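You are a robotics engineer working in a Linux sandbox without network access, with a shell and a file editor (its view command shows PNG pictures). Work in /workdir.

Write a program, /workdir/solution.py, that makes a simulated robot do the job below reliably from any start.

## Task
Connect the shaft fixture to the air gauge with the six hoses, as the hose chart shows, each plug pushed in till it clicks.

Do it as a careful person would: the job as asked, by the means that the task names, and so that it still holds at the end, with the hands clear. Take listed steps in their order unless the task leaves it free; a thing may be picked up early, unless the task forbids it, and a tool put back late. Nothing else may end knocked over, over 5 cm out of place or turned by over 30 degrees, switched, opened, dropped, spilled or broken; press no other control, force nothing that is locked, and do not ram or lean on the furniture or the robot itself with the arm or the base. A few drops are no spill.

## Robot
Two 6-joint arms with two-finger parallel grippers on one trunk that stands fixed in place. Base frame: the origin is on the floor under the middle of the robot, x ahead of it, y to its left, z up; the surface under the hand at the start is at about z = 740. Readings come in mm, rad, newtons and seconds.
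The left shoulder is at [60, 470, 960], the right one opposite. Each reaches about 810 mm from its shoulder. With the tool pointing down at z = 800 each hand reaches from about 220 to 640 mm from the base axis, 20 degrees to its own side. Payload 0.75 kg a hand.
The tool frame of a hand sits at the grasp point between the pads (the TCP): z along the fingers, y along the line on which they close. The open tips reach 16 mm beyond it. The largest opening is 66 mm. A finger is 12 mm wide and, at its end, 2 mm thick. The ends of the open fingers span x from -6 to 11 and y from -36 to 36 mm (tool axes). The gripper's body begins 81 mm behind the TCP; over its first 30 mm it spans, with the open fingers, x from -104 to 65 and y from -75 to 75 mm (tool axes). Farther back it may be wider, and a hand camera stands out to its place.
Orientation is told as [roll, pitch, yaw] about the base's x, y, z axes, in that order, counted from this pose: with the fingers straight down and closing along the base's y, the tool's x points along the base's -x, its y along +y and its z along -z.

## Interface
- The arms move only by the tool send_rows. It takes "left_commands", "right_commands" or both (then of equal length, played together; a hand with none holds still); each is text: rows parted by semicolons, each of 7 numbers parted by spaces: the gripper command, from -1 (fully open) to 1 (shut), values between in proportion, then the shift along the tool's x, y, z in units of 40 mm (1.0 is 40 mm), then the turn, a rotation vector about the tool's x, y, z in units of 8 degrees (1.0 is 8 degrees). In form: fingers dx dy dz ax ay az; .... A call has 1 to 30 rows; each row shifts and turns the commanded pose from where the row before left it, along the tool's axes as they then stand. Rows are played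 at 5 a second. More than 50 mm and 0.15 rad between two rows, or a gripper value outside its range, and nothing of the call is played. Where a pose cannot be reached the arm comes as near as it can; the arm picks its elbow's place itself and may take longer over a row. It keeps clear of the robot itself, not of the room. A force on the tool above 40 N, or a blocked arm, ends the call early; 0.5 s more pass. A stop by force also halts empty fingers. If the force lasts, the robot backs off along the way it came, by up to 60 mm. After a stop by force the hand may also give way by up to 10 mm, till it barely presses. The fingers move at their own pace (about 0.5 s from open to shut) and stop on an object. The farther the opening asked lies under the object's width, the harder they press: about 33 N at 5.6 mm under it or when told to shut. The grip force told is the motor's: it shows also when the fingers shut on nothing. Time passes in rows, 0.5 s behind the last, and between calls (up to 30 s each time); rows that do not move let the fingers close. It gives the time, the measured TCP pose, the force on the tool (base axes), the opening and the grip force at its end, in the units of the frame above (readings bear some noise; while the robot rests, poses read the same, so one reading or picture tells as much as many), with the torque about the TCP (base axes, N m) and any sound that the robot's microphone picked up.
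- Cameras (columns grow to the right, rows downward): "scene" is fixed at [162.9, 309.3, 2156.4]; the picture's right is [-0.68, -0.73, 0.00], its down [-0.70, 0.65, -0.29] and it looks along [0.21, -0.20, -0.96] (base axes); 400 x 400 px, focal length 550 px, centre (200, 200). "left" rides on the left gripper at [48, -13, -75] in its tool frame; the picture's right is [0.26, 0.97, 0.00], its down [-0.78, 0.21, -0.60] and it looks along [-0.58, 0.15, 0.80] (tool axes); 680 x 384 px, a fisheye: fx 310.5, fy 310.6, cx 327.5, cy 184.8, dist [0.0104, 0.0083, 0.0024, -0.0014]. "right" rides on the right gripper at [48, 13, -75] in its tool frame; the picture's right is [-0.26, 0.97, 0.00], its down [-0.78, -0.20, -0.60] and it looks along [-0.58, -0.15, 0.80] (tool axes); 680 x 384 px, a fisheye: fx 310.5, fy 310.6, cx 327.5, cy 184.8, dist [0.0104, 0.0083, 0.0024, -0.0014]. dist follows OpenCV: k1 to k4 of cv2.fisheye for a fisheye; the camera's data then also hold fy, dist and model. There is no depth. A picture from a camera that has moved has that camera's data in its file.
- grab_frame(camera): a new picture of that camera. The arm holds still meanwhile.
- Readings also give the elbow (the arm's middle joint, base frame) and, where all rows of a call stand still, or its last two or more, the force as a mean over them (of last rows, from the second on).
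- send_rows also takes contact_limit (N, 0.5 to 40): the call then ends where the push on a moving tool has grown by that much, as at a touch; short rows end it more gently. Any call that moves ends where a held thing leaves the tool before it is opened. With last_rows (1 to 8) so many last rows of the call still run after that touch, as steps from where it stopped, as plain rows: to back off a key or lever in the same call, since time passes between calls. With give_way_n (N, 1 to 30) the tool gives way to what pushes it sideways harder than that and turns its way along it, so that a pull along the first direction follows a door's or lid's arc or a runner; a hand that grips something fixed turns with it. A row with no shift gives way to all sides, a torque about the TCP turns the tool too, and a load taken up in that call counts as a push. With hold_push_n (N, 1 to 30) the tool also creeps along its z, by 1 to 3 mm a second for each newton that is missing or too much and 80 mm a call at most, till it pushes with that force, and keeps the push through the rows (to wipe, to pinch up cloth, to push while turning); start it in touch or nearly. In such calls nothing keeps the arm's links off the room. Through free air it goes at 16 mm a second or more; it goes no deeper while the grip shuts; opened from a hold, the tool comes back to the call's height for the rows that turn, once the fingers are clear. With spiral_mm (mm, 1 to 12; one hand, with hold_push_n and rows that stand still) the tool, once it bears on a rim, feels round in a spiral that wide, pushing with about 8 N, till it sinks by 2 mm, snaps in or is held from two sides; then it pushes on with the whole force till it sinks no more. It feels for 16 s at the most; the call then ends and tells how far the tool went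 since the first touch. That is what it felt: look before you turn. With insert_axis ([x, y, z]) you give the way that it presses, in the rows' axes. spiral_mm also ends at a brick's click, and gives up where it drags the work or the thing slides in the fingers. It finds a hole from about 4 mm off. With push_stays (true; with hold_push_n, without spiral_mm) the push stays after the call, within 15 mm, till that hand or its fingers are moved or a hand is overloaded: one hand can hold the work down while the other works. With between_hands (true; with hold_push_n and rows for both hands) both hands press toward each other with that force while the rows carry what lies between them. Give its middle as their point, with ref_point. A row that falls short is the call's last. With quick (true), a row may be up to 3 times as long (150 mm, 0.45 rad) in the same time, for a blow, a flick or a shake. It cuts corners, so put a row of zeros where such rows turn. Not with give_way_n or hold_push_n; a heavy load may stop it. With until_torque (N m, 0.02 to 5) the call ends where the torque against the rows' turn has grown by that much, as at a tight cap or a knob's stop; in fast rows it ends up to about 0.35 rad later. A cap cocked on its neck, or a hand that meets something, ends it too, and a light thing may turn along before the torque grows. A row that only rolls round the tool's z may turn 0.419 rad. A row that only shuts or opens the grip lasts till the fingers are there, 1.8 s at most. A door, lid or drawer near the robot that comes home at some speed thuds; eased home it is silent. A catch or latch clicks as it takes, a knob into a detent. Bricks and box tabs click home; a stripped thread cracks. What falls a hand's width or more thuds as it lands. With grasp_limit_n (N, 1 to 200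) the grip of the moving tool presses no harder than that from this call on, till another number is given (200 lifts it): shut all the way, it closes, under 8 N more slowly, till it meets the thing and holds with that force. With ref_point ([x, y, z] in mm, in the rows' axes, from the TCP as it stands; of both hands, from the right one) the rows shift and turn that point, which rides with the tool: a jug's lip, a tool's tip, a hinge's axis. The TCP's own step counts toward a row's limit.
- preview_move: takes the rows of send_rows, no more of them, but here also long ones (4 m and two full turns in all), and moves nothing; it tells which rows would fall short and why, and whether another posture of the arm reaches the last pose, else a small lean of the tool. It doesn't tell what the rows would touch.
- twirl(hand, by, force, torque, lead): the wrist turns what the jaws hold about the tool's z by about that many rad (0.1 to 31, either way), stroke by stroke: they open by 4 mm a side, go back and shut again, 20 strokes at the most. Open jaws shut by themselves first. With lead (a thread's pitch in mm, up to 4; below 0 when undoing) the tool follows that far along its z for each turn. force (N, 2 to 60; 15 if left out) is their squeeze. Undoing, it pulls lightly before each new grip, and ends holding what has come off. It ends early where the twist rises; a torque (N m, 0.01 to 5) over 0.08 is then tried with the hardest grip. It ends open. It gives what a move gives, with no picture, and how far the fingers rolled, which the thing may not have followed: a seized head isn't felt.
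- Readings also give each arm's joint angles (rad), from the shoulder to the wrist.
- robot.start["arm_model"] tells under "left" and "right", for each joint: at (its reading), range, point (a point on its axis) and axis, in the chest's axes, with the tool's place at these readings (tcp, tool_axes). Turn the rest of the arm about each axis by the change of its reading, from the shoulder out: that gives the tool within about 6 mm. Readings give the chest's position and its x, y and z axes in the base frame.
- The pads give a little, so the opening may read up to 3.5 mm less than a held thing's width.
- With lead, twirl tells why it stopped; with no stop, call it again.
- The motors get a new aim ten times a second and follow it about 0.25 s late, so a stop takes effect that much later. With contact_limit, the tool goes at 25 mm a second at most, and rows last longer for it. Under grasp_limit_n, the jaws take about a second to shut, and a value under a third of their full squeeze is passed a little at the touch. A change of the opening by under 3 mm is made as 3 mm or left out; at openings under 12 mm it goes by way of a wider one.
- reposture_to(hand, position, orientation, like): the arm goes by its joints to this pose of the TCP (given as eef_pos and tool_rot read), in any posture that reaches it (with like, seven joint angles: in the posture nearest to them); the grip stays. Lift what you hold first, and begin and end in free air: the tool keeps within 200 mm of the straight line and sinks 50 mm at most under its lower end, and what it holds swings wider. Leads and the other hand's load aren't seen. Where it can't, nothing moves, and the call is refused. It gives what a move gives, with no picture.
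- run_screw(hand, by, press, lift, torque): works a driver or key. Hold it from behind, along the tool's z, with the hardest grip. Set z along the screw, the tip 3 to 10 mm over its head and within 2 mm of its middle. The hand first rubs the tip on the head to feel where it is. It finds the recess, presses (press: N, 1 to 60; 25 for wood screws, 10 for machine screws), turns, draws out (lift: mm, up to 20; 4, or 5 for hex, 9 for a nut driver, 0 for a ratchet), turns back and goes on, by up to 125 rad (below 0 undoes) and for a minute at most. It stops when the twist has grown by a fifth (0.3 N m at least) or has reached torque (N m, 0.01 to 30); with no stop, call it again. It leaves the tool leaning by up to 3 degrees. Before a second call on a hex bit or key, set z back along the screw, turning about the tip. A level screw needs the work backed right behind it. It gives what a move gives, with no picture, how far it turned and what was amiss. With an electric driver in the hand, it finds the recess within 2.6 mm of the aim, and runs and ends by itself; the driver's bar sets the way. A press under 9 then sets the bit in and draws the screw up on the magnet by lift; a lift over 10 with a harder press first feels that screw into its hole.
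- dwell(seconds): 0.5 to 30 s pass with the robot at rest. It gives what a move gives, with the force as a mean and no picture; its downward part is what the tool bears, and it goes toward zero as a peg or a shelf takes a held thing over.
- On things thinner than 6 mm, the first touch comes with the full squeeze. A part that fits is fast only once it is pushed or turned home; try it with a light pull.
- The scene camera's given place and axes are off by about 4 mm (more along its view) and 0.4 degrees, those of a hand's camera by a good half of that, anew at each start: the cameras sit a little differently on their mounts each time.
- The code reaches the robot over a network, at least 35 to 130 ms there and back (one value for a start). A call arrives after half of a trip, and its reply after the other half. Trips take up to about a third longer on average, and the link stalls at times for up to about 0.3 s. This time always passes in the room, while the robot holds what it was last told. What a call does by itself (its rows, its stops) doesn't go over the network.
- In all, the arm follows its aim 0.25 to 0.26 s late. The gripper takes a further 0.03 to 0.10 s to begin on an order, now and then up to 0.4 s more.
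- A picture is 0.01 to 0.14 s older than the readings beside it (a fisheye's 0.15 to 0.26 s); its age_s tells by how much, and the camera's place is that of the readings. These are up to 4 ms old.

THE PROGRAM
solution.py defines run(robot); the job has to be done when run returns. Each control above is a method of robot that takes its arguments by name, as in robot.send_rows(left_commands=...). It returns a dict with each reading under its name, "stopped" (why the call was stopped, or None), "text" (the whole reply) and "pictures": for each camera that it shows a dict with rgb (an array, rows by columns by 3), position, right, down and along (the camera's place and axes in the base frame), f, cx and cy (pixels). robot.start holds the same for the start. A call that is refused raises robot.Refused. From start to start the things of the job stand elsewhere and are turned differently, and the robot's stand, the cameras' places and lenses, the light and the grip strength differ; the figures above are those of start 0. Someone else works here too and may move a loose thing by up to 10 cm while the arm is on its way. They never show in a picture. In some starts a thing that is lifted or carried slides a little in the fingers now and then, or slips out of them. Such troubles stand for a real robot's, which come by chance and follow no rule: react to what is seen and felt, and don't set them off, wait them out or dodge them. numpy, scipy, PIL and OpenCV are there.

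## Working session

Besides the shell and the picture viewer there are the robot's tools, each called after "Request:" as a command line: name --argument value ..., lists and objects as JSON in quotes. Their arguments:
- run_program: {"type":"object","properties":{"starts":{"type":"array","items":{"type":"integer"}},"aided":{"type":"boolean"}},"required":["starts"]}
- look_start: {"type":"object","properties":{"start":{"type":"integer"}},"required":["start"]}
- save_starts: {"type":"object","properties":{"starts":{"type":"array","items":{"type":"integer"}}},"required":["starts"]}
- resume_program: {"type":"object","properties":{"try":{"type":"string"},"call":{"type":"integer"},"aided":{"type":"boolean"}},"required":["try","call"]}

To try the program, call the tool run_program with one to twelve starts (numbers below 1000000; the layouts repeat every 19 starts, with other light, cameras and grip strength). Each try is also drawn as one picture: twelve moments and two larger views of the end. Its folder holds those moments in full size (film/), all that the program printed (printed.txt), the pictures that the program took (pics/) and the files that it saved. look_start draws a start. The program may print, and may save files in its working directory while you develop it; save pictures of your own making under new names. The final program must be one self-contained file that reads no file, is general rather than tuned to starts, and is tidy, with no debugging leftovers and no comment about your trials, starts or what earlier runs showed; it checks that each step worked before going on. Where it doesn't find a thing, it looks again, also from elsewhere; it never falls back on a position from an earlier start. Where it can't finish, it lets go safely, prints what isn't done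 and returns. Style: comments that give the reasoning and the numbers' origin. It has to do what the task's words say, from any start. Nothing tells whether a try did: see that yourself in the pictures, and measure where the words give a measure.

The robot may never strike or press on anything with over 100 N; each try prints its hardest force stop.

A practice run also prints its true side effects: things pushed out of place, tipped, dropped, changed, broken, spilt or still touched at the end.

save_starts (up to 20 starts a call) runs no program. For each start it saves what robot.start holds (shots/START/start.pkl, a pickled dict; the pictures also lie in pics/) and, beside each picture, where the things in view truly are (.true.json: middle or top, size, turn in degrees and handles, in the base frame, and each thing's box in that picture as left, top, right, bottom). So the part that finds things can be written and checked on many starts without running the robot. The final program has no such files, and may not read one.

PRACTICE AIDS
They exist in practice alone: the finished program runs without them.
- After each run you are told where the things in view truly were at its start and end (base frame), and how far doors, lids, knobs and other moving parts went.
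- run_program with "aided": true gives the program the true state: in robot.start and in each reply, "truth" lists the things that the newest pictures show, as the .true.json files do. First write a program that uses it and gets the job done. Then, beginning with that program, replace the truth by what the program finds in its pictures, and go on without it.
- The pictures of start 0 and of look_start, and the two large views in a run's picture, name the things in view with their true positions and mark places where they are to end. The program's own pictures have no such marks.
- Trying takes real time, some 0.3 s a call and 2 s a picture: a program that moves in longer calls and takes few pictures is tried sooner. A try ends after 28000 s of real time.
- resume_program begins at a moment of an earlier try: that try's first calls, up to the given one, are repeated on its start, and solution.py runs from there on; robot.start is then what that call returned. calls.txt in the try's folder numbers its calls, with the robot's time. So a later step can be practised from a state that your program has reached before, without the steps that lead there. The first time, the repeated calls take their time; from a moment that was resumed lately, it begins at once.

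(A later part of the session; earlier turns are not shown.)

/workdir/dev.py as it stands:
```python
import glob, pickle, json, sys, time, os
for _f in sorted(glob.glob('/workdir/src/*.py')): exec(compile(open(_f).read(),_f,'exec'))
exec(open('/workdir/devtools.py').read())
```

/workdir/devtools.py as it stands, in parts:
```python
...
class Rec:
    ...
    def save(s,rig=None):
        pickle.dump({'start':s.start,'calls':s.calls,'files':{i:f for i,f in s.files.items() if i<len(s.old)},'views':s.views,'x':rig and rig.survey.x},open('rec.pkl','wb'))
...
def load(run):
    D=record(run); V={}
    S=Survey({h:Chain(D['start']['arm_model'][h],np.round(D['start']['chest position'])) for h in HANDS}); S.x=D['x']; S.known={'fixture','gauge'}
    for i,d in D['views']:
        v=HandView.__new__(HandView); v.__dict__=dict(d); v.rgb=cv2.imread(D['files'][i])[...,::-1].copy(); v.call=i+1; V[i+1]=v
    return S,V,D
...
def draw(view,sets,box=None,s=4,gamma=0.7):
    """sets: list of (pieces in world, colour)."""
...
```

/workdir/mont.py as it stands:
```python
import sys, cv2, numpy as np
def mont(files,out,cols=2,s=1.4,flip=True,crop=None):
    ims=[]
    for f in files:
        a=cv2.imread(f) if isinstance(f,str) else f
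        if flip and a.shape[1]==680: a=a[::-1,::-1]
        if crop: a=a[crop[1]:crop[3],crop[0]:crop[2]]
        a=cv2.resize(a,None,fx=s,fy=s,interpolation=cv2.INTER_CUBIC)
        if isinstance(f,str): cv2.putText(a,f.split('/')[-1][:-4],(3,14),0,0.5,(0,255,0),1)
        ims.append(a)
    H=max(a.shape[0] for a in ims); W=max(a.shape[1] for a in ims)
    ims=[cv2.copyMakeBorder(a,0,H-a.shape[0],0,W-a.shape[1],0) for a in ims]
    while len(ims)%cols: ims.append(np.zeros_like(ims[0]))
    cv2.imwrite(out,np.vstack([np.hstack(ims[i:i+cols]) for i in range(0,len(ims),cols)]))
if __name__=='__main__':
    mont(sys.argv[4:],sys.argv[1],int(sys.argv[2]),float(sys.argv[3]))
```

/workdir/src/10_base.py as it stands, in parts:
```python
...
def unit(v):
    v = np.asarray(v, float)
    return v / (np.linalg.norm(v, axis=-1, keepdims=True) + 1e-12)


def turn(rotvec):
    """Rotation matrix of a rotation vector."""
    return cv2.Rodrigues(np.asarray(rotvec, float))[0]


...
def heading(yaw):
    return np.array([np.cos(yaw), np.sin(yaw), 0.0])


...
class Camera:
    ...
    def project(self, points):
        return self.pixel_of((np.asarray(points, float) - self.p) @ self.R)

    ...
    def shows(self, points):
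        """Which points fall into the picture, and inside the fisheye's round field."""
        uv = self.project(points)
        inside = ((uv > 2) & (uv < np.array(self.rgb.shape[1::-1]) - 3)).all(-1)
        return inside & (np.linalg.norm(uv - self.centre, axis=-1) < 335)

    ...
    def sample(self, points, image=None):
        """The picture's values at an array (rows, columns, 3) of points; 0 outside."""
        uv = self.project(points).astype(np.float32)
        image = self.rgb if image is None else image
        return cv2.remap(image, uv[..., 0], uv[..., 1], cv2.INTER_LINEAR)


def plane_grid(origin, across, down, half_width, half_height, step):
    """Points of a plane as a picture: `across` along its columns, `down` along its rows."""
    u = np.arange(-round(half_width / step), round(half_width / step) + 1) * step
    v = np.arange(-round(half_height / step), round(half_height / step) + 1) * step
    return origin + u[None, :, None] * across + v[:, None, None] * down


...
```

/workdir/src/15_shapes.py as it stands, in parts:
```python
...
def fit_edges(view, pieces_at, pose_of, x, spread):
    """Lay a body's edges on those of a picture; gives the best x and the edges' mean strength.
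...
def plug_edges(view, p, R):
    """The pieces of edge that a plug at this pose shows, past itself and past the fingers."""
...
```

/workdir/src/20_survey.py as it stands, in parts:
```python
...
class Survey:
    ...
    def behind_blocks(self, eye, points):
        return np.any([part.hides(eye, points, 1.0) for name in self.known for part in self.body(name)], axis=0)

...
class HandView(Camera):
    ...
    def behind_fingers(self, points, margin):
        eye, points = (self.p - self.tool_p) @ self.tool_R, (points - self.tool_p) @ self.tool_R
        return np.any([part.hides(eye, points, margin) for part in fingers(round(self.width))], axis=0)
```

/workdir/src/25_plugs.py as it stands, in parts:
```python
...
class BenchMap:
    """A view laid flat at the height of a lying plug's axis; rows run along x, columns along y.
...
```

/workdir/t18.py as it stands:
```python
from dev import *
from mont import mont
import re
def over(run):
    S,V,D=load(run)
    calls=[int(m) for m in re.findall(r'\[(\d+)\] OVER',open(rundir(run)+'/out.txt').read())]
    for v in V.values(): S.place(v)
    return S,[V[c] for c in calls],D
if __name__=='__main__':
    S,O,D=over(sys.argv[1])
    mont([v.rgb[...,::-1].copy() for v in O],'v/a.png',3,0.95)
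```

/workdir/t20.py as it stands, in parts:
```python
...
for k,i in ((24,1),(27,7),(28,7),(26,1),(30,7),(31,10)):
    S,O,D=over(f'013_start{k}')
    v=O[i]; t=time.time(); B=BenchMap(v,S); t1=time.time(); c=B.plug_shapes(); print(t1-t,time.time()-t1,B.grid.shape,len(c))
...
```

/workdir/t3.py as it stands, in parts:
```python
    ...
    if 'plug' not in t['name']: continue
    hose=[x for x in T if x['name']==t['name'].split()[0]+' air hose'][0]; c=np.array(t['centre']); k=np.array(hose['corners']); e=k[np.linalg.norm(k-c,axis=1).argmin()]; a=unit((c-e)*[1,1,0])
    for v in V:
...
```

View /workdir/v/a.png

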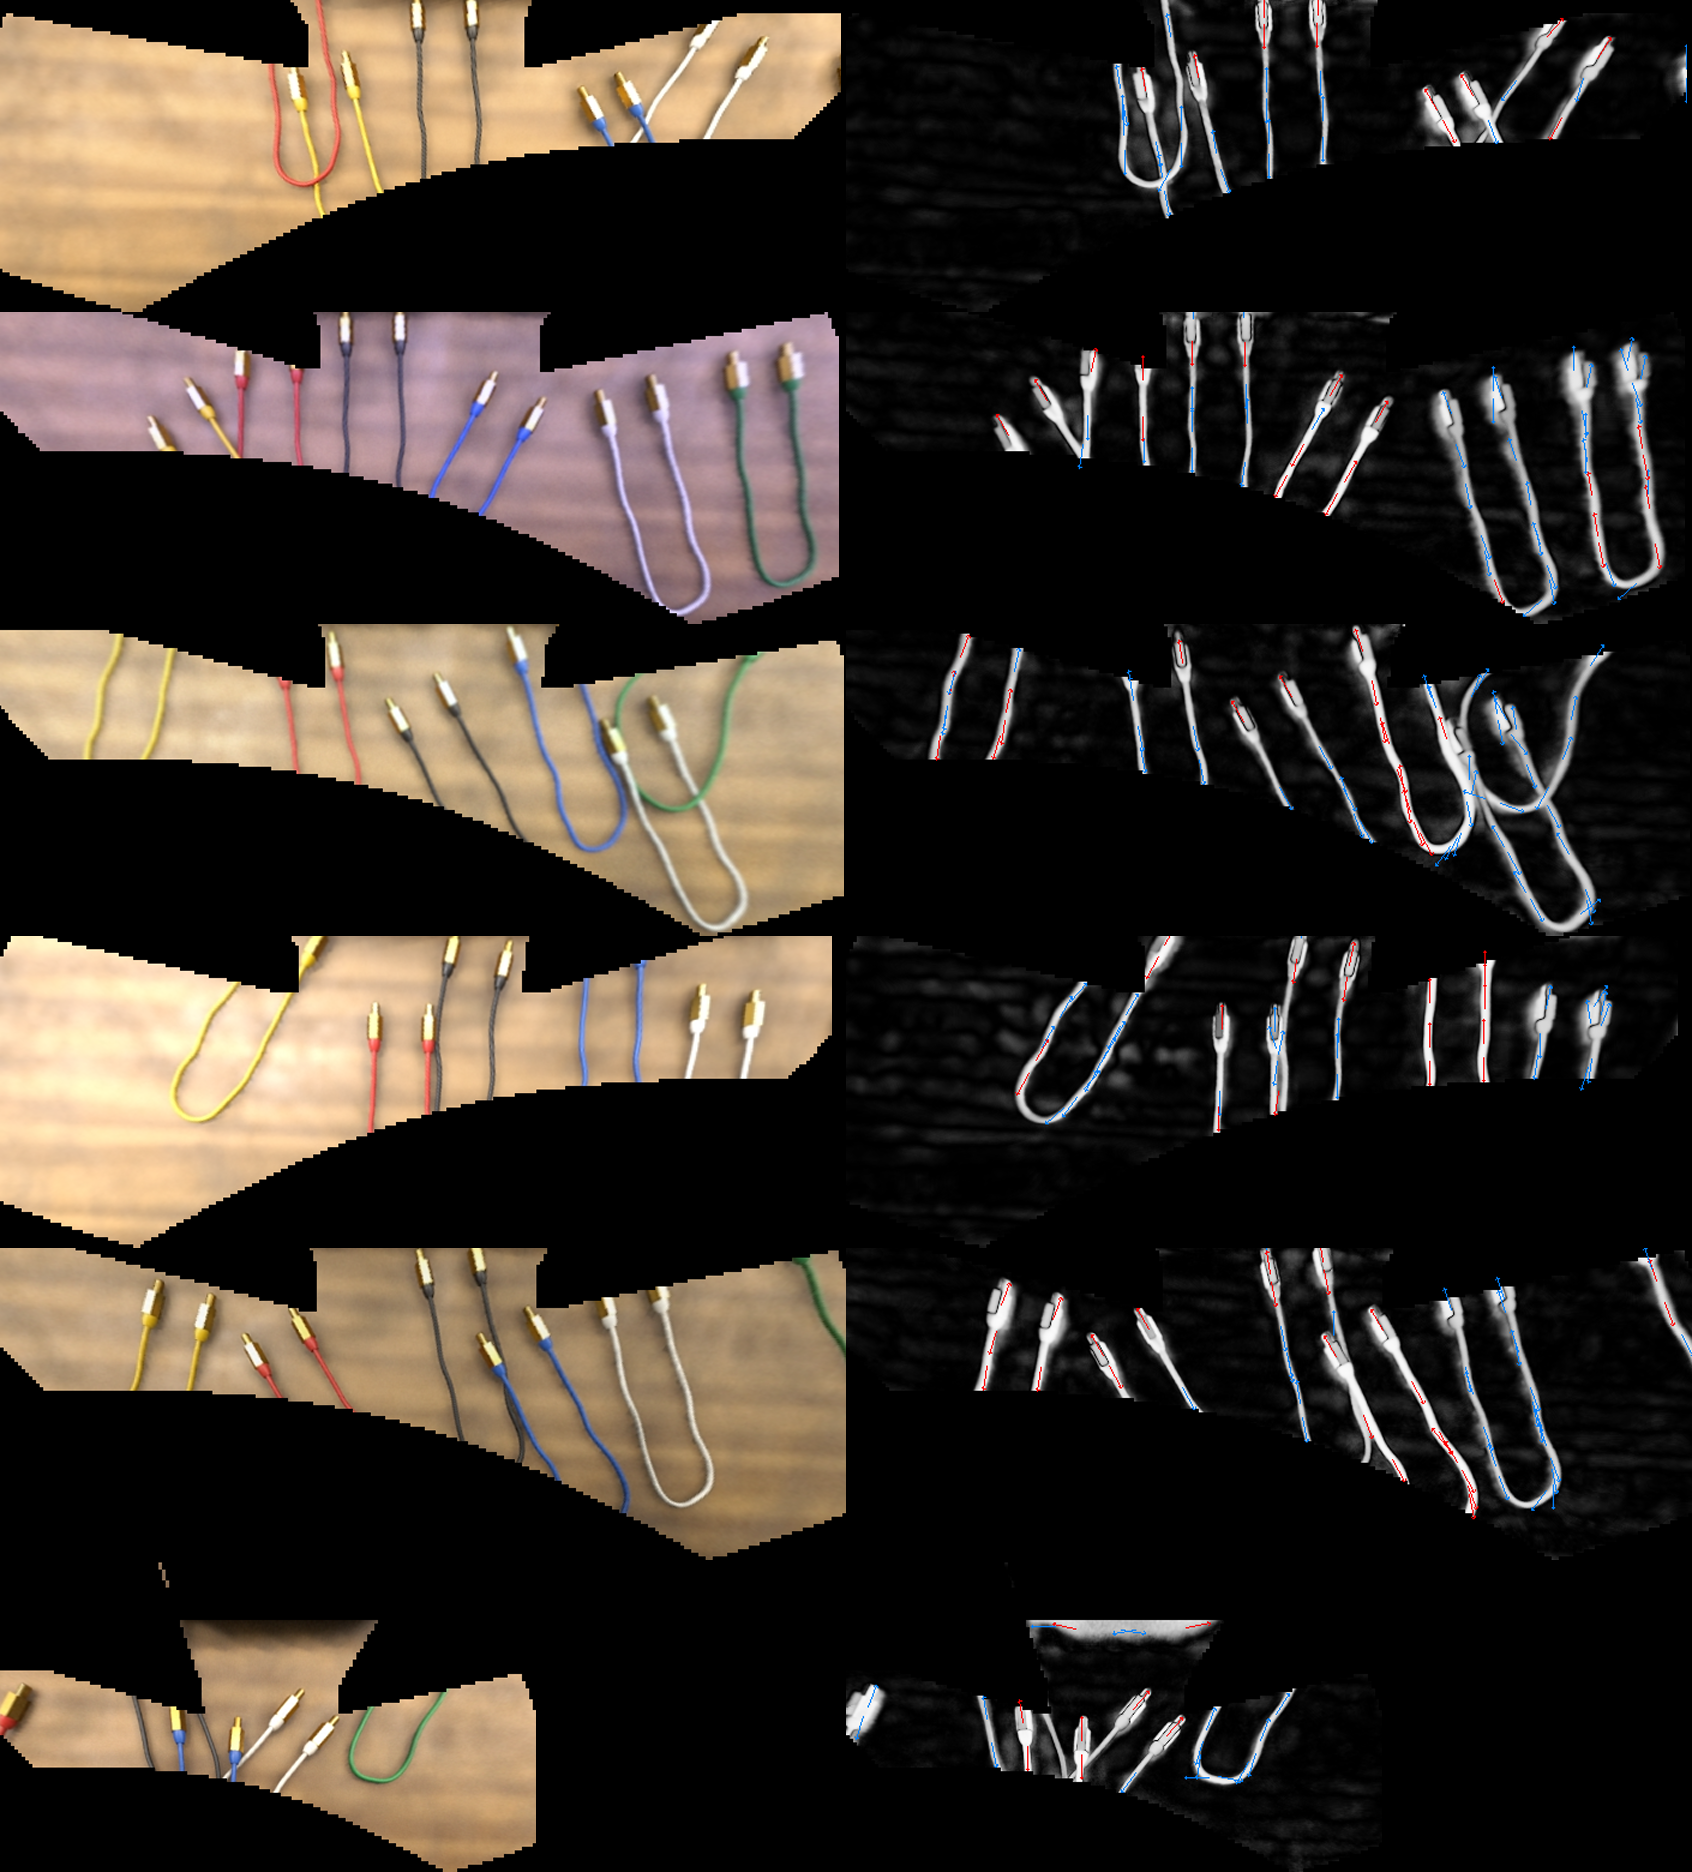

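```bash
cd /workdir && cat > t21.py <<'E'
from t18 import *
runs=[f'012_start{k}' for k in range(20,24)]+[f'013_start{k}' for k in range(24,32)]
data=[]
for r in runs:
    S,O,D=over(r)
    for i in (4,5,9,10):
        B=BenchMap(O[i],S); m=cv2.erode(((B.thing>0.55)&(B.grid[...,0]<505)&(unit(O[i].p-B.grid)[...,2]>.7)).astype(np.uint8),np.ones((3,3)))>0
        data.append((B.tint[m],B.bench[m]))
pickle.dump(data,open('v/tints.pkl','wb'))
T=np.concatenate([d[0] for d in data]); np.random.shuffle(T)
col=np.clip(np.exp(T+np.log([175,140,105]))-15,0,255)[:,::-1].astype(np.uint8)
def plot(x,y,xl,yl):
    a=np.full((700,700,3),(120,90,110),np.uint8)
    for g in np.arange(-2,2.1,.5):
        u=int(350+g*175); a[u%700,:]=0 if g==0 else 70; a[:,u%700]=0 if g==0 else 70
    u=(350+x*175).astype(int).clip(0,699); v=(350-y*175).astype(int).clip(0,699); a[v,u]=col
    cv2.putText(a,f'x {xl}  y {yl} (grid .5)',(5,15),0,.5,(255,255,255)); return a
R,G,Bl=T.T
cv2.imwrite('v/a.png',np.hstack([plot(R-G,Bl-G,'R-G','B-G'),plot(Bl-(R+G)/2,T.mean(1),'B-(R+G)/2','L')]))
print(np.array([np.exp(np.median(d[1],0))-15 for d in data[::2]]).round(0).tolist())
E
python t21.py
```

```text
[[154.0, 128.0, 98.0], [134.0, 116.0, 92.0], [215.0, 175.0, 141.0], [199.0, 172.0, 142.0], [185.0, 152.0, 115.0], [138.0, 118.0, 93.0], [232.0, 195.0, 151.0], [185.0, 158.0, 124.0], [195.0, 157.0, 116.0], [198.0, 171.0, 130.0], [184.0, 153.0, 119.0], [155.0, 134.0, 104.0], [201.0, 168.0, 130.0], [197.0, 162.0, 127.0], [160.0, 130.0, 102.0], [163.0, 135.0, 145.0], [203.0, 164.0, 124.0], [170.0, 149.0, 121.0], [160.0, 135.0, 102.0], [166.0, 146.0, 111.0], [163.0, 139.0, 104.0], [141.0, 119.0, 89.0], [194.0, 157.0, 115.0], [157.0, 129.0, 98.0]]
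```

View /workdir/v/a.png

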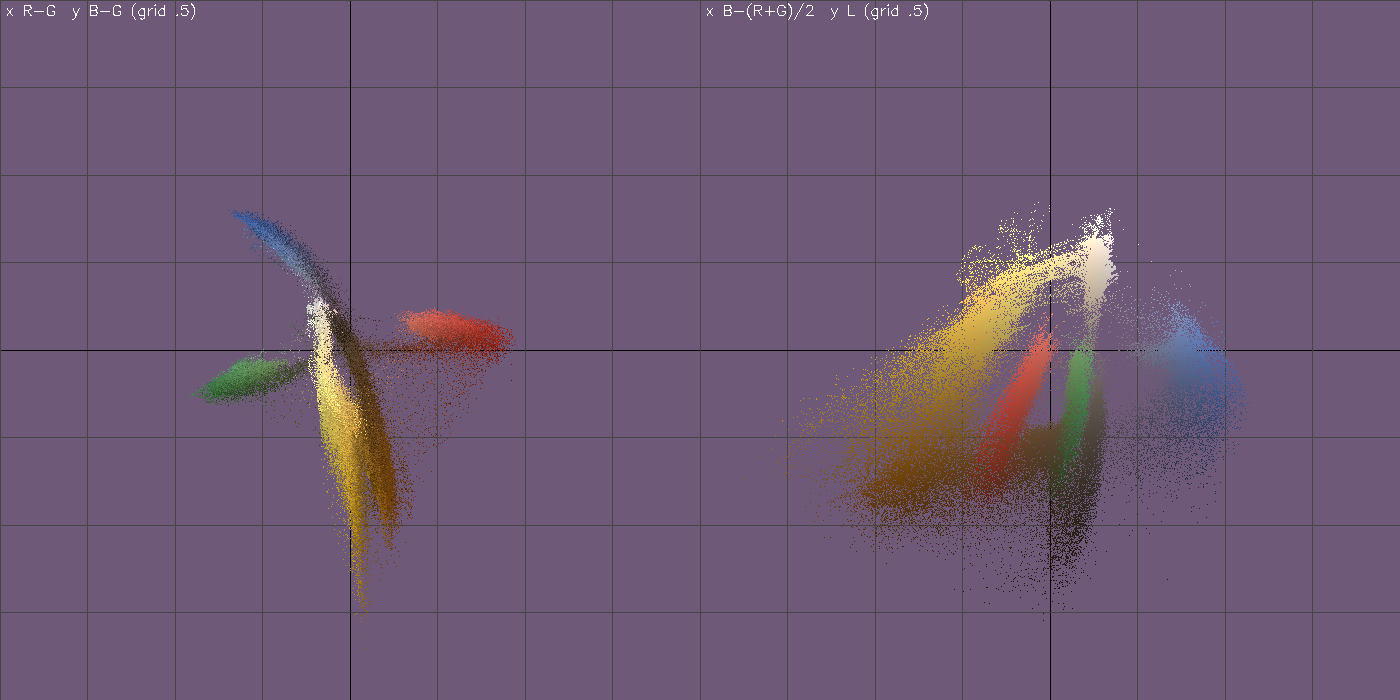

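```bash
cd /workdir && cat > src/25_plugs.py <<'E'
COLOURS = ("red", "blue", "yellow", "green", "black", "white")


def ramp(value, low, high):
    return np.clip((value - low) / (high - low), 0, 1)


def colour_shares(tint):
    """How much (0 to 1) a tint looks like each of COLOURS. The ramps lie in the gaps between
    the clusters that these colours form against the wooden bench."""
    r, g, b = np.moveaxis(tint, -1, 0)
    light, cool = (r + g + b) / 3, b - (r + g) / 2
    red = ramp(r - g + 0.4 * np.minimum(b - g, 0), 0.15, 0.35)
    blue = ramp(b - g, 0.33, 0.5)
    green = ramp(g - r - np.maximum(b - g, 0), 0.2, 0.4)
    plain = 1 - np.maximum(np.maximum(red, blue), green)
    return np.stack([red, blue, plain * ramp(g - b, 0.12, 0.35), green,
                     plain * ramp(cool, 0.0, 0.12) * ramp(-light, 0.25, 0.5),
                     plain * ramp(cool, 0.06, 0.18) * ramp(light, -0.2, 0.05)], -1)


class Plug:
    """A plug: its middle, its axes (x toward the tip) and its hose's colour."""

    def __init__(self, p, R, colour, strength):
        self.p, self.R, self.colour, self.strength = p, R, colour, strength

    @property
    def yaw(self):
        return np.arctan2(self.R[1, 0], self.R[0, 0])


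def plug_axes(yaw, rise=0.0, spin=0.0):
    return turn([0, 0, yaw]) @ turn([0, -rise, 0]) @ turn([spin, 0, 0])


def lattice(xs, ys, z=0.0):
    return np.array([(x, y, z) for x in xs for y in ys], float)


def masked_median(image, valid, size):
    """Median filter that leaves out the pixels that aren't valid: these are set to black and
    white in turn, like a chess board, and so cancel."""
    board = (np.indices(valid.shape).sum(0) % 2 * 255).astype(np.uint8)
    return cv2.medianBlur(np.where(valid[..., None], image, board[..., None]), size)


class BenchMap:
    """A view laid flat at the height of a lying plug's axis; rows run along x, columns along y.

    Each pixel's tint is its colour over that of the bare bench round it, as a logarithm: this
    takes out the light's strength and the camera's colour cast.
    """
    # Where to look on a plug and round it, in its own frame.
    HEXAGON = lattice((-11, -6, -1, 4, 9), (-6, -3, 0, 3, 6))
    NIPPLE = lattice((14, 18, 22), (-1.5, 1.5))
    BOOT = np.r_[lattice((-15.5, -18), (-3.5, 0, 3.5)), lattice((-21, -24), (-1.5, 1.5))]
    HOSE = lattice((-28, -32, -36, -40), (0,))
    ROUND = np.r_[lattice((-10, 0, 8), (-14, 14)), lattice((18, 24), (-9, 9)), lattice((30, 33), (-3, 0, 3)),
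                  lattice((-30, -36), (-8, 8))]

    def __init__(self, view, survey):
        self.view = view
        height = view.p[2] - BENCH_Z
        self.step = step = np.clip(height / 220, 0.8, 1.5)
        middle = view.p + unit(view.R[:, 2] * [1, 1, 0]) * 0.5 * height
        middle[2] = BENCH_Z + PLUG_RADIUS
        self.grid = plane_grid(middle, np.array([0, 1.0, 0]), np.array([1.0, 0, 0]), 1.5 * height, 1.3 * height, step)
        coarse = self.grid[1::3, 1::3]
        valid = view.shows(coarse) & ~view.behind_fingers(coarse, 1.0) & ~survey.behind_blocks(view.p, coarse)
        valid &= unit(view.p - coarse)[..., 2] > 0.45
        self.valid = cv2.resize(valid.astype(np.uint8), self.grid.shape[1::-1], interpolation=cv2.INTER_NEAREST) > 0
        bench = masked_median(view.sample(self.grid), self.valid, 2 * round(30 / step) + 1)
        tint = (view.sample(self.grid, view.log_rgb) - np.log(bench.astype(np.float32) + 15)) * self.valid[..., None]
        self.shares = colour_shares(tint)
        self.yellow = self.shares[..., COLOURS.index("yellow")]
        self.thing = self.shares.max(-1)
        # A face that mirrors the lamp is as good as white.
        glare = ramp(tint.mean(-1), 0.15, 0.3) * (1 - self.shares[..., [0, 1, 3]].max(-1))
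        self.brass = np.maximum(np.maximum(self.yellow, glare), self.shares[..., COLOURS.index("white")])

    def cells(self, points):
        """Row and column at which these points show."""
        eye = self.view.p
        flat = eye + (points - eye) * (self.grid[0, 0, 2] - eye[2]) / (points[..., 2:] - eye[2])
        cells = np.rint((flat - self.grid[0, 0])[..., :2] / self.step).astype(int)
        return cells[..., 0].clip(0, self.grid.shape[0] - 1), cells[..., 1].clip(0, self.grid.shape[1] - 1)

    def likeness(self, p, R):
        """How well plugs at the places p (n, 3) with the axes R match, and their colours."""
        hexagon, nipple, boot, hose, around = (self.cells(p[:, None] + part @ R.T) for part in (
            self.HEXAGON, self.NIPPLE, self.BOOT, self.HOSE, self.ROUND))
        seen = self.valid[hose][..., None]
        by_hose = (self.shares[hose] * seen + 0.5 * ~seen).mean(1)
        by_colour = self.shares[boot].mean(1) * (0.7 + 0.3 * by_hose)
        body = self.brass[hexagon].mean(1) * (0.7 + 0.3 * self.brass[nipple].mean(1))
        body *= ramp(self.yellow[hexagon].mean(1) + self.yellow[nipple].mean(1), 0.05, 0.3)
        return np.sqrt(body * by_colour.max(1)) - 0.3 * self.thing[around].mean(1), by_colour.argmax(1)

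    def plugs(self):
        """The plugs that lie on the bench in this view."""
        size = (2 * round(5 / self.step) + 1,) * 2
        spots = self.grid[(cv2.blur(self.brass, size) > 0.55) & (np.indices(self.valid.shape) % 2 == 0).all(0)]
        if not len(spots):
            return []
        yaws = np.radians(np.arange(0, 360, 10))
        scores = np.array([self.likeness(spots, plug_axes(yaw))[0] for yaw in yaws])
        found, best = [], scores.max(0)
        while best.max() > 0.5:
            index = best.argmax()
            plug = self.refine(spots[index], yaws[scores[:, index].argmax()])
            plug.rough = best[index]
            best[np.linalg.norm(spots - spots[index], axis=1) < 14] = 0
            found.append(plug)
        return found

    def refine(self, p, yaw):
        def pose_of(x):
            return x[:3], plug_axes(*x[3:])
        x, strength = fit_edges(self.view, lambda p, R: plug_edges(self.view, p, R), pose_of,
                                [*p, yaw, 0, 0], [2.0, 2.0, 0.3, 0.08, 0.02, 0.05])
        p, R = pose_of(x)
        score, colour = self.likeness(p[None], R)
        plug = Plug(p, R, COLOURS[colour[0]], strength)
        plug.score = score[0]
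        return plug
E
cat > t22.py <<'E'
from t18 import *
def truth(k):
    T=json.load(open(f'/workdir/shots/{k%19}/pics/000_scene.true.json'))['things']
    names={}
    for c in ('scene','left','right'):
        for t in json.load(open(f'/workdir/shots/{k%19}/pics/000_{c}.true.json'))['things']:
            if 'air hose' in t['name']: names[t['name'].split()[0]]=np.array(t['corners'])
    return [(c,p) for c,P in names.items() for p in P[np.argsort(-P[:,0])[:2]]]
if __name__=='__main__':
  runs=[f'012_start{k}' for k in range(20,24)]+[f'013_start{k}' for k in range(24,32)]
  rows=[]
  for r in runs:
    S,O,D=over(r); T=truth(int(r.split('start')[1])); dets=[]
    for i,v in enumerate(O):
        B=BenchMap(v,S)
        for P in B.plugs(): P.i=i; P.cos=unit(v.p-P.p)[2]; P.d=np.linalg.norm(v.p-P.p); dets.append(P)
    # reference: cluster of strong detections
    good=[P for P in dets if P.score>0.7 and P.strength>0.5]
    ref=[]
    for c,p in T:
        cand=[P for P in good if P.colour==c and np.linalg.norm((P.p-23.5*P.R[:,0]-p)[:2])<27]
        if not cand: print(r,'no ref',c,p); continue
        ref.append(max(cand,key=lambda P:P.strength+P.score))
    for P in dets:
        m=min(ref,key=lambda Q:np.linalg.norm(Q.p-P.p)); e=np.linalg.norm(m.p-P.p); ang=np.degrees(np.arccos(np.clip(m.R[:,0]@P.R[:,0],-1,1)))
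        ok=e<7 and ang<20 and m.colour==P.colour
        rows.append((ok,P.rough,P.score,P.strength,P.cos,P.d,e,ang,COLOURS.index(P.colour),int(r.split('start')[1]),P.i,*P.p[:2]))
    # misses
    for i,v in enumerate(O):
        B=BenchMap(v,S)
        for Q in ref:
            pts=Q.p+lattice((-30,0,25),(-8,8))@Q.R.T
            if B.valid[B.cells(pts)].all() and unit(v.p-Q.p)[2]>0.6 and not any(P.i==i and P.colour==Q.colour and np.linalg.norm(P.p-Q.p)<7 for P in dets): print(r,'miss',i,Q.colour,Q.p,unit(v.p-Q.p)[2].round(2),B.likeness(Q.p[None],Q.R))
  A=np.array(rows,float); np.save('v/det.npy',A)
  ok=A[:,0]>0; print(ok.sum(),(~ok).sum())
  a=np.full((600,1200,3),255,np.uint8); cols=[(0,0,255),(255,0,0),(0,200,220),(0,160,0),(0,0,0),(170,170,170)]
  for r in A:
    u=(int(r[2]*600+(0 if r[0] else 600)),int(600-r[3]*600)); cv2.circle(a,u,3,cols[int(r[8])],-1 if r[4]>.6 else 1)
  for g in range(0,1200,60): a[:,g]=200; a[g%600]=200
  cv2.imwrite('v/a.png',a)
E
time python t22.py
```

```text
012_start21 miss 7 black [444.57 -66.16 746.99] 0.88 (array([0.5]), array([4]))
013_start24 miss 11 black [488.92   7.76 747.03] 0.78 (array([0.52]), array([4]))
013_start25 no ref black [426. -22. 747.]
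013_start26 no ref black [450. -31. 747.]
013_start26 miss 1 red [407.82 100.73 746.92] 0.93 (array([0.59]), array([0]))
013_start27 miss 6 blue [ 419.56 -130.38  746.98] 0.88 (array([0.]), array([1]))
013_start28 miss 1 red [470.56  26.25 746.85] 0.89 (array([0.47]), array([0]))
013_start28 miss 7 red [470.56  26.25 746.85] 0.89 (array([-0.]), array([0]))
013_start28 miss 8 green [ 514.15 -372.98  747.04] 0.84 (array([0.18]), array([3]))
013_start28 miss 8 green [ 482.44 -417.95  746.98] 0.84 (array([0.]), array([3]))
013_start28 miss 11 white [ 380.89 -260.67  746.92] 0.65 (array([0.78]), array([5]))
013_start29 no ref black [432.   1. 747.]
013_start29 miss 8 black [417.03 -51.44 747.06] 0.79 (array([0.3]), array([4]))
013_start29 miss 10 black [417.03 -51.44 747.06] 0.8 (array([0.37]), array([4]))
013_start31 miss 2 black [478.53 -64.57 747.12] 0.65 (array([0.56]), array([4]))
013_start31 miss 11 black [ 496.48 -119.79  746.91] 0.74 (array([0.52]), array([4]))
873 1684
real	1m57.843s
user	2m52.540s
sys	0m1.634s
```

View /workdir/v/a.png

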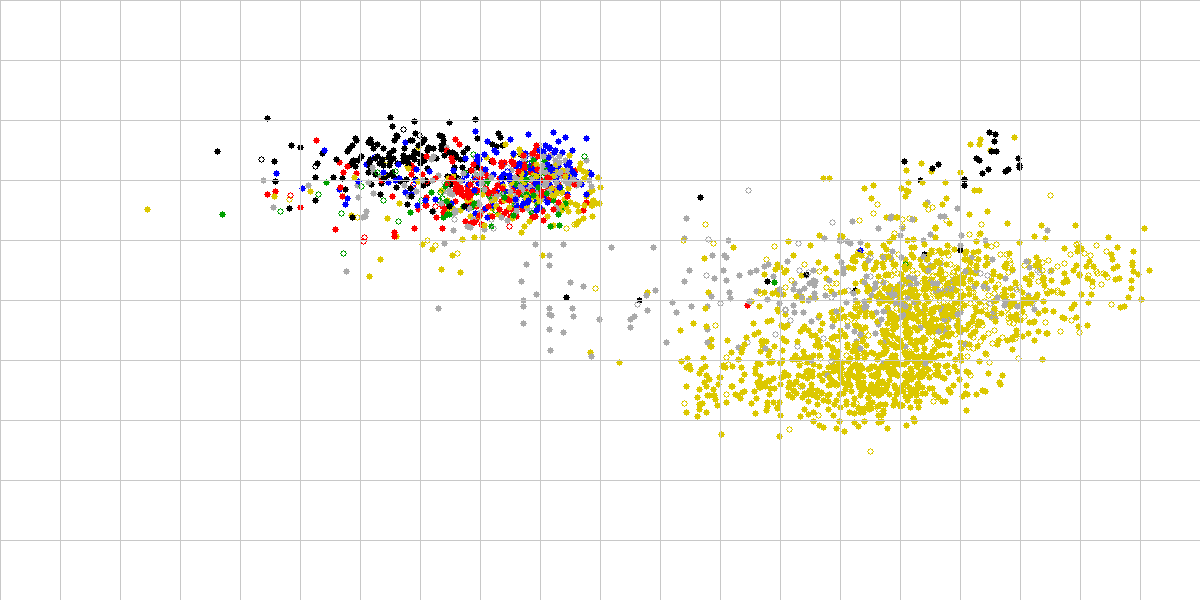

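```bash
cd /workdir && python - <<'E'
s=open('src/25_plugs.py').read()
a=s.index('    def likeness'); b=s.index('    def plugs')
s=s[:a]+'''    def likeness(self, p, axis):
        """How well plugs at the places p (n, 3) with this axis match, and their colours."""
        side = unit(np.cross(p - self.view.p, axis))[:, None]
        hexagon, nipple, boot, hose, beyond, around = (
            self.cells(p[:, None] + part[:, :1] * axis + part[:, 1:2] * side)
            for part in (self.HEXAGON, self.NIPPLE, self.BOOT, self.HOSE, self.BEYOND, self.BESIDE))
        # The hose's colour has to go on behind the boot and must not go on beyond the tip.
        by_colour = self.shares[boot].mean(1) * (0.6 + 0.4 * self.shares[hose].mean(1))
        by_colour *= 1 - 0.8 * self.shares[beyond].max(1)
        across = self.brass[hexagon].reshape(len(p), -1, 5).mean(1)
        body = (across.mean(1) + np.minimum(across[:, 0], across[:, -1])) / 2
        body *= (0.7 + 0.3 * self.brass[nipple].mean(1))
        body *= ramp(self.yellow[hexagon].mean(1) + self.yellow[nipple].mean(1), 0.05, 0.3)
        score = np.sqrt(body * by_colour.max(1)) - 0.3 * self.thing[around].mean(1)
        return score * self.valid[hexagon].all(1) * self.valid[boot].all(1), by_colour.argmax(1)

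'''+s[b:]
s=s.replace('''    HEXAGON = lattice((-11, -6, -1, 4, 9), (-6, -3, 0, 3, 6))''','''    HEXAGON = lattice((-10, -4, 2, 8), (-5.5, -3, 0, 3, 5.5))''')
s=s.replace('''    ROUND = np.r_[lattice((-10, 0, 8), (-14, 14)), lattice((18, 24), (-9, 9)), lattice((30, 33), (-3, 0, 3)),
                  lattice((-30, -36), (-8, 8))]''','''    BEYOND = lattice((32,), (-9, -6, -3, 0, 3, 6, 9))
    BESIDE = np.r_[lattice((-10, 0, 8), (-13, 13)), lattice((18, 24, -30, -36), (-8, 8))]''')
s=s.replace("ramp(cool, 0.0, 0.12) * ramp(-light, 0.25, 0.5)","ramp(cool, 0.0, 0.12) * ramp(-light, 0.1, 0.35)")
s=s.replace("ramp(light, -0.2, 0.05)","ramp(light, -0.15, 0.1)")
s=s.replace('''        self.brass = np.maximum(np.maximum(self.yellow, glare), self.shares[..., COLOURS.index("white")])
''','''        self.brass = np.maximum(np.maximum(self.yellow, glare), self.shares[..., COLOURS.index("white")])
        self.shares[~self.valid] = 0.5
''')
s=s.replace("self.likeness(spots, plug_axes(yaw))","self.likeness(spots, heading(yaw))").replace("self.likeness(p[None], R)","self.likeness(p[None], R[:, 0])")
s=s.replace('''        self.yellow = self.shares[..., COLOURS.index("yellow")]''','''        self.yellow = self.shares[..., COLOURS.index("yellow")].copy()''')
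open('src/25_plugs.py','w').write(s)
s=open('t22.py').read()
s=s.replace("Q.p[None],Q.R)","Q.p[None],Q.R[:,0])").replace("P.score>0.7","P.score>0.6").replace("B=BenchMap(v,S)\n        for P","B=v.B=BenchMap(v,S)\n        for P").replace("B=BenchMap(v,S)\n        for Q","B=v.B\n        for Q")
s=s.replace("        rows.append(","""        if not ok and P.score>.5 and P.strength>.55 or ok and (P.score<.5 or P.strength<.6): crops.append(tile(O[P.i],P,f'{r[-2:]}/{P.i} {"T" if ok else "F"} {P.colour[:3]} {P.score:.2f} {P.strength:.2f}'))
        rows.append(""").replace("  rows=[]","  rows=[]; crops=[]")
s=s.replace("if __name__","""def tile(v,P,txt):
    c=v.project(P.p); a=draw(v,[(P.p+plug_edges(v,P.p,P.R)@P.R.T,(255,0,255))],(c[0]-45,c[1]-45,90,90),2,1); cv2.putText(a,txt,(1,12),0,.42,(255,255,255),1); return a
if __name__""")
s+="  print(len(crops)); mont(crops[:60],'v/b.png',10,1,flip=False)\n"
open('t22.py','w').write(s)
E
time python t22.py
```

```text
012_start20 no ref green [ 533. -473.  747.]
012_start21 no ref green [ 558. -488.  747.]
012_start21 miss 1 black [468.38 -15.14 746.83] 0.85 (array([0.4], dtype=float32), array([4]))
012_start21 miss 1 black [444.57 -66.16 746.99] 0.85 (array([0.15], dtype=float32), array([4]))
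012_start21 miss 7 black [444.57 -66.16 746.99] 0.88 (array([0.22], dtype=float32), array([4]))
012_start22 miss 4 yellow [446.51 258.65 746.96] 0.77 (array([0.], dtype=float32), array([2]))
012_start23 no ref green [ 507. -495.  747.]
012_start23 miss 8 white [ 430.11 -296.2   746.92] 0.91 (array([0.09], dtype=float32), array([5]))
013_start24 miss 2 yellow [413.97 189.27 746.99] 0.92 (array([0.91], dtype=float32), array([2]))
013_start24 miss 5 black [489.08   7.8  746.97] 0.79 (array([0.28], dtype=float32), array([4]))
013_start24 miss 7 black [489.08   7.8  746.97] 0.87 (array([0.45], dtype=float32), array([4]))
013_start24 miss 8 black [489.08   7.8  746.97] 0.69 (array([0.75], dtype=float32), array([4]))
013_start26 miss 1 red [408.22 101.02 746.91] 0.93 (array([0.49], dtype=float32), array([0]))
013_start26 miss 1 red [407.12  44.4  747.06] 0.95 (array([0.55], dtype=float32), array([0]))
013_start27 miss 1 red [454.59  68.04 746.95] 0.92 (array([0.46], dtype=float32), array([0]))
013_start27 miss 6 blue [ 419.56 -130.38  746.98] 0.88 (array([0.], dtype=float32), array([1]))
013_start27 miss 7 blue [ 419.56 -130.38  746.98] 0.91 (array([-0.], dtype=float32), array([1]))
013_start27 miss 7 white [ 415.53 -306.71  747.05] 0.74 (array([0.53], dtype=float32), array([5]))
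013_start28 no ref white [ 361. -267.  747.]
013_start28 miss 1 red [471.86  25.32 746.84] 0.89 (array([0.21], dtype=float32), array([0]))
013_start28 miss 1 red [462.    81.76 746.89] 0.89 (array([0.43], dtype=float32), array([0]))
013_start28 miss 6 green [ 514.15 -372.98  747.04] 0.6 (array([0.48], dtype=float32), array([3]))
013_start28 miss 7 red [471.86  25.32 746.84] 0.89 (array([-0.], dtype=float32), array([0]))
013_start28 miss 8 green [ 514.15 -372.98  747.04] 0.84 (array([0.16], dtype=float32), array([3]))
013_start28 miss 8 green [ 485.25 -416.99  746.83] 0.84 (array([-0.01], dtype=float32), array([3]))
013_start29 miss 8 black [449.31  -7.05 747.05] 0.73 (array([0.44], dtype=float32), array([4]))
013_start29 miss 8 black [417.09 -51.48 747.1 ] 0.79 (array([0.41], dtype=float32), array([4]))
013_start31 miss 9 white [ 436.63 -229.98  746.91] 0.8 (array([0.72], dtype=float32), array([5]))
013_start31 miss 11 black [ 494.51 -119.14  747.02] 0.74 (array([0.58], dtype=float32), array([4]))
822 312
108
real	1m17.765s
user	1m47.661s
sys	0m3.180s
```

View /workdir/v/b.png

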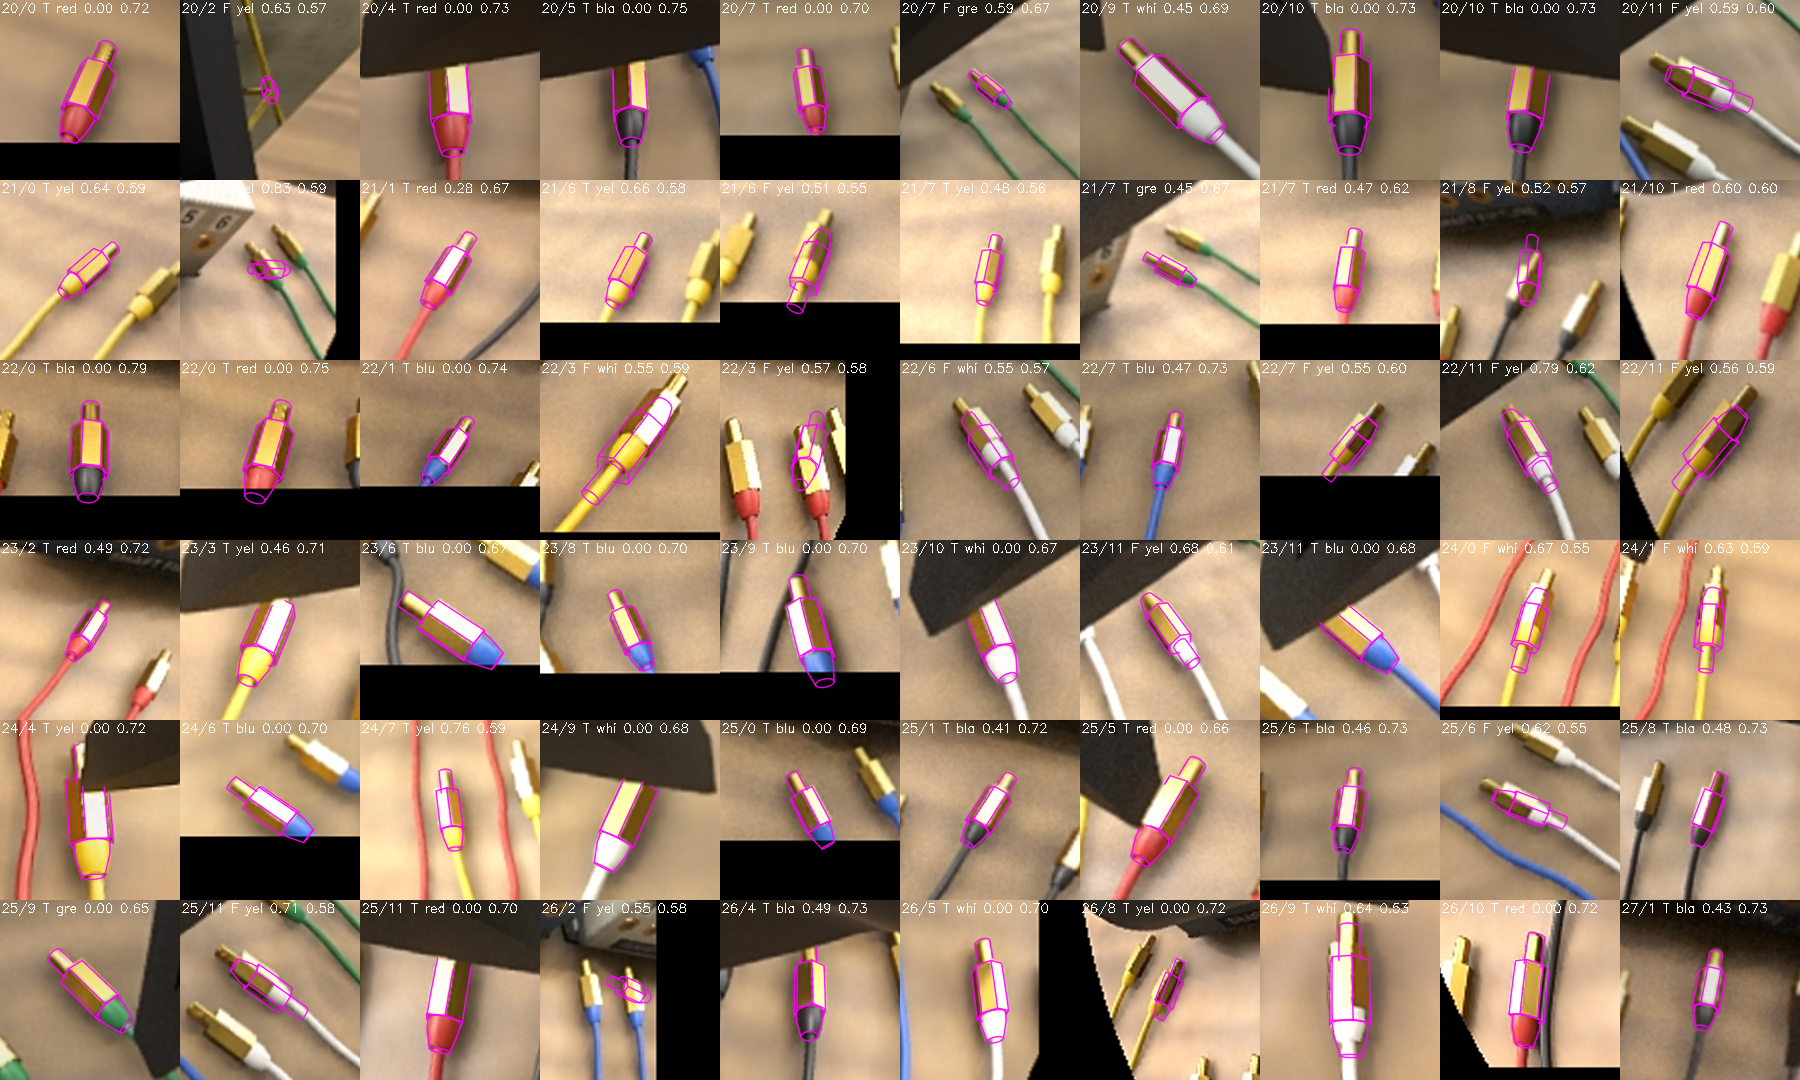

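```bash
cd /workdir && python - <<'E'
s=open('src/25_plugs.py').read()
s=s.replace("body *= ramp(self.yellow[hexagon].mean(1) + self.yellow[nipple].mean(1), 0.05, 0.3)","body *= ramp(self.yellow[hexagon].mean(1) + self.yellow[nipple].mean(1), -0.2, 0.2)")
s=s.replace("return score * self.valid[hexagon].all(1) * self.valid[boot].all(1), by_colour.argmax(1)","return score * self.valid[hexagon].mean(1) * self.valid[boot].mean(1), by_colour.argmax(1)")
a=s.index('        found, best'); b=s.index('    def refine')
s=s[:a]+'''        tried = []
        while scores.max() > 0.42:
            way, spot = np.unravel_index(scores.argmax(), scores.shape)
            tried.append(self.refine(spots[spot], yaws[way]))
            tried[-1].rough = scores.max()
            scores[np.ix_(np.cos(yaws - yaws[way]) > 0.5, np.linalg.norm(spots - spots[spot], axis=1) < 11)] = 0
            scores[:, np.linalg.norm(spots - spots[spot], axis=1) < 11] *= 0.8
        found = []
        for plug in sorted(tried, key=lambda plug: -plug.quality):
            if plug.quality > 0.68 and not any(plug.overlaps(other) for other in found):
                found.append(plug)
        return found

'''+s[b:]
s=s.replace("        plug.score = score[0]\n","        plug.score = score[0]\n        plug.quality = strength + 0.25 * score[0]\n")
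s=s.replace('''self.R[0, 0])
''','''self.R[0, 0])

    def overlaps(self, other):
        mine, its = (plug.p + np.outer(np.arange(-18, 19, 6), plug.R[:, 0]) for plug in (self, other))
        return np.linalg.norm(mine[:, None] - its, axis=-1).min() < 8
''')
open('src/25_plugs.py','w').write(s)
s=open('t22.py').read()
s=s.replace("if not ok and P.score>.5 and P.strength>.55 or ok and (P.score<.5 or P.strength<.6)","if not ok or P.quality<.74")
s=s.replace("P.score>0.6 and P.strength>0.5","P.quality>.76").replace("P.strength+P.score)","P.quality-P.d/2000)")
open('t22.py','w').write(s)
E
time python t22.py
```

```text
012_start21 miss 7 yellow [472.99 275.67 747.03] 0.66 (array([0.43]), array([2]))
013_start26 miss 1 red [408.22 101.02 746.91] 0.93 (array([0.49]), array([0]))
013_start28 miss 6 green [ 514.15 -372.98  747.04] 0.6 (array([0.48]), array([3]))
013_start28 miss 6 white [ 381.03 -260.32  747.05] 0.78 (array([0.1]), array([5]))
013_start28 miss 7 red [470.56  26.25 746.85] 0.89 (array([0.43]), array([0]))
013_start28 miss 7 white [ 381.03 -260.32  747.05] 0.8 (array([0.28]), array([5]))
013_start28 miss 8 green [ 482.12 -417.66  747.04] 0.84 (array([0.41]), array([3]))
013_start29 miss 8 black [449.31  -7.05 747.05] 0.73 (array([0.44]), array([4]))
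013_start29 miss 8 black [417.09 -51.48 747.1 ] 0.79 (array([0.41]), array([4]))
865 23
33
real	1m26.103s
user	2m9.543s
sys	0m3.779s
```

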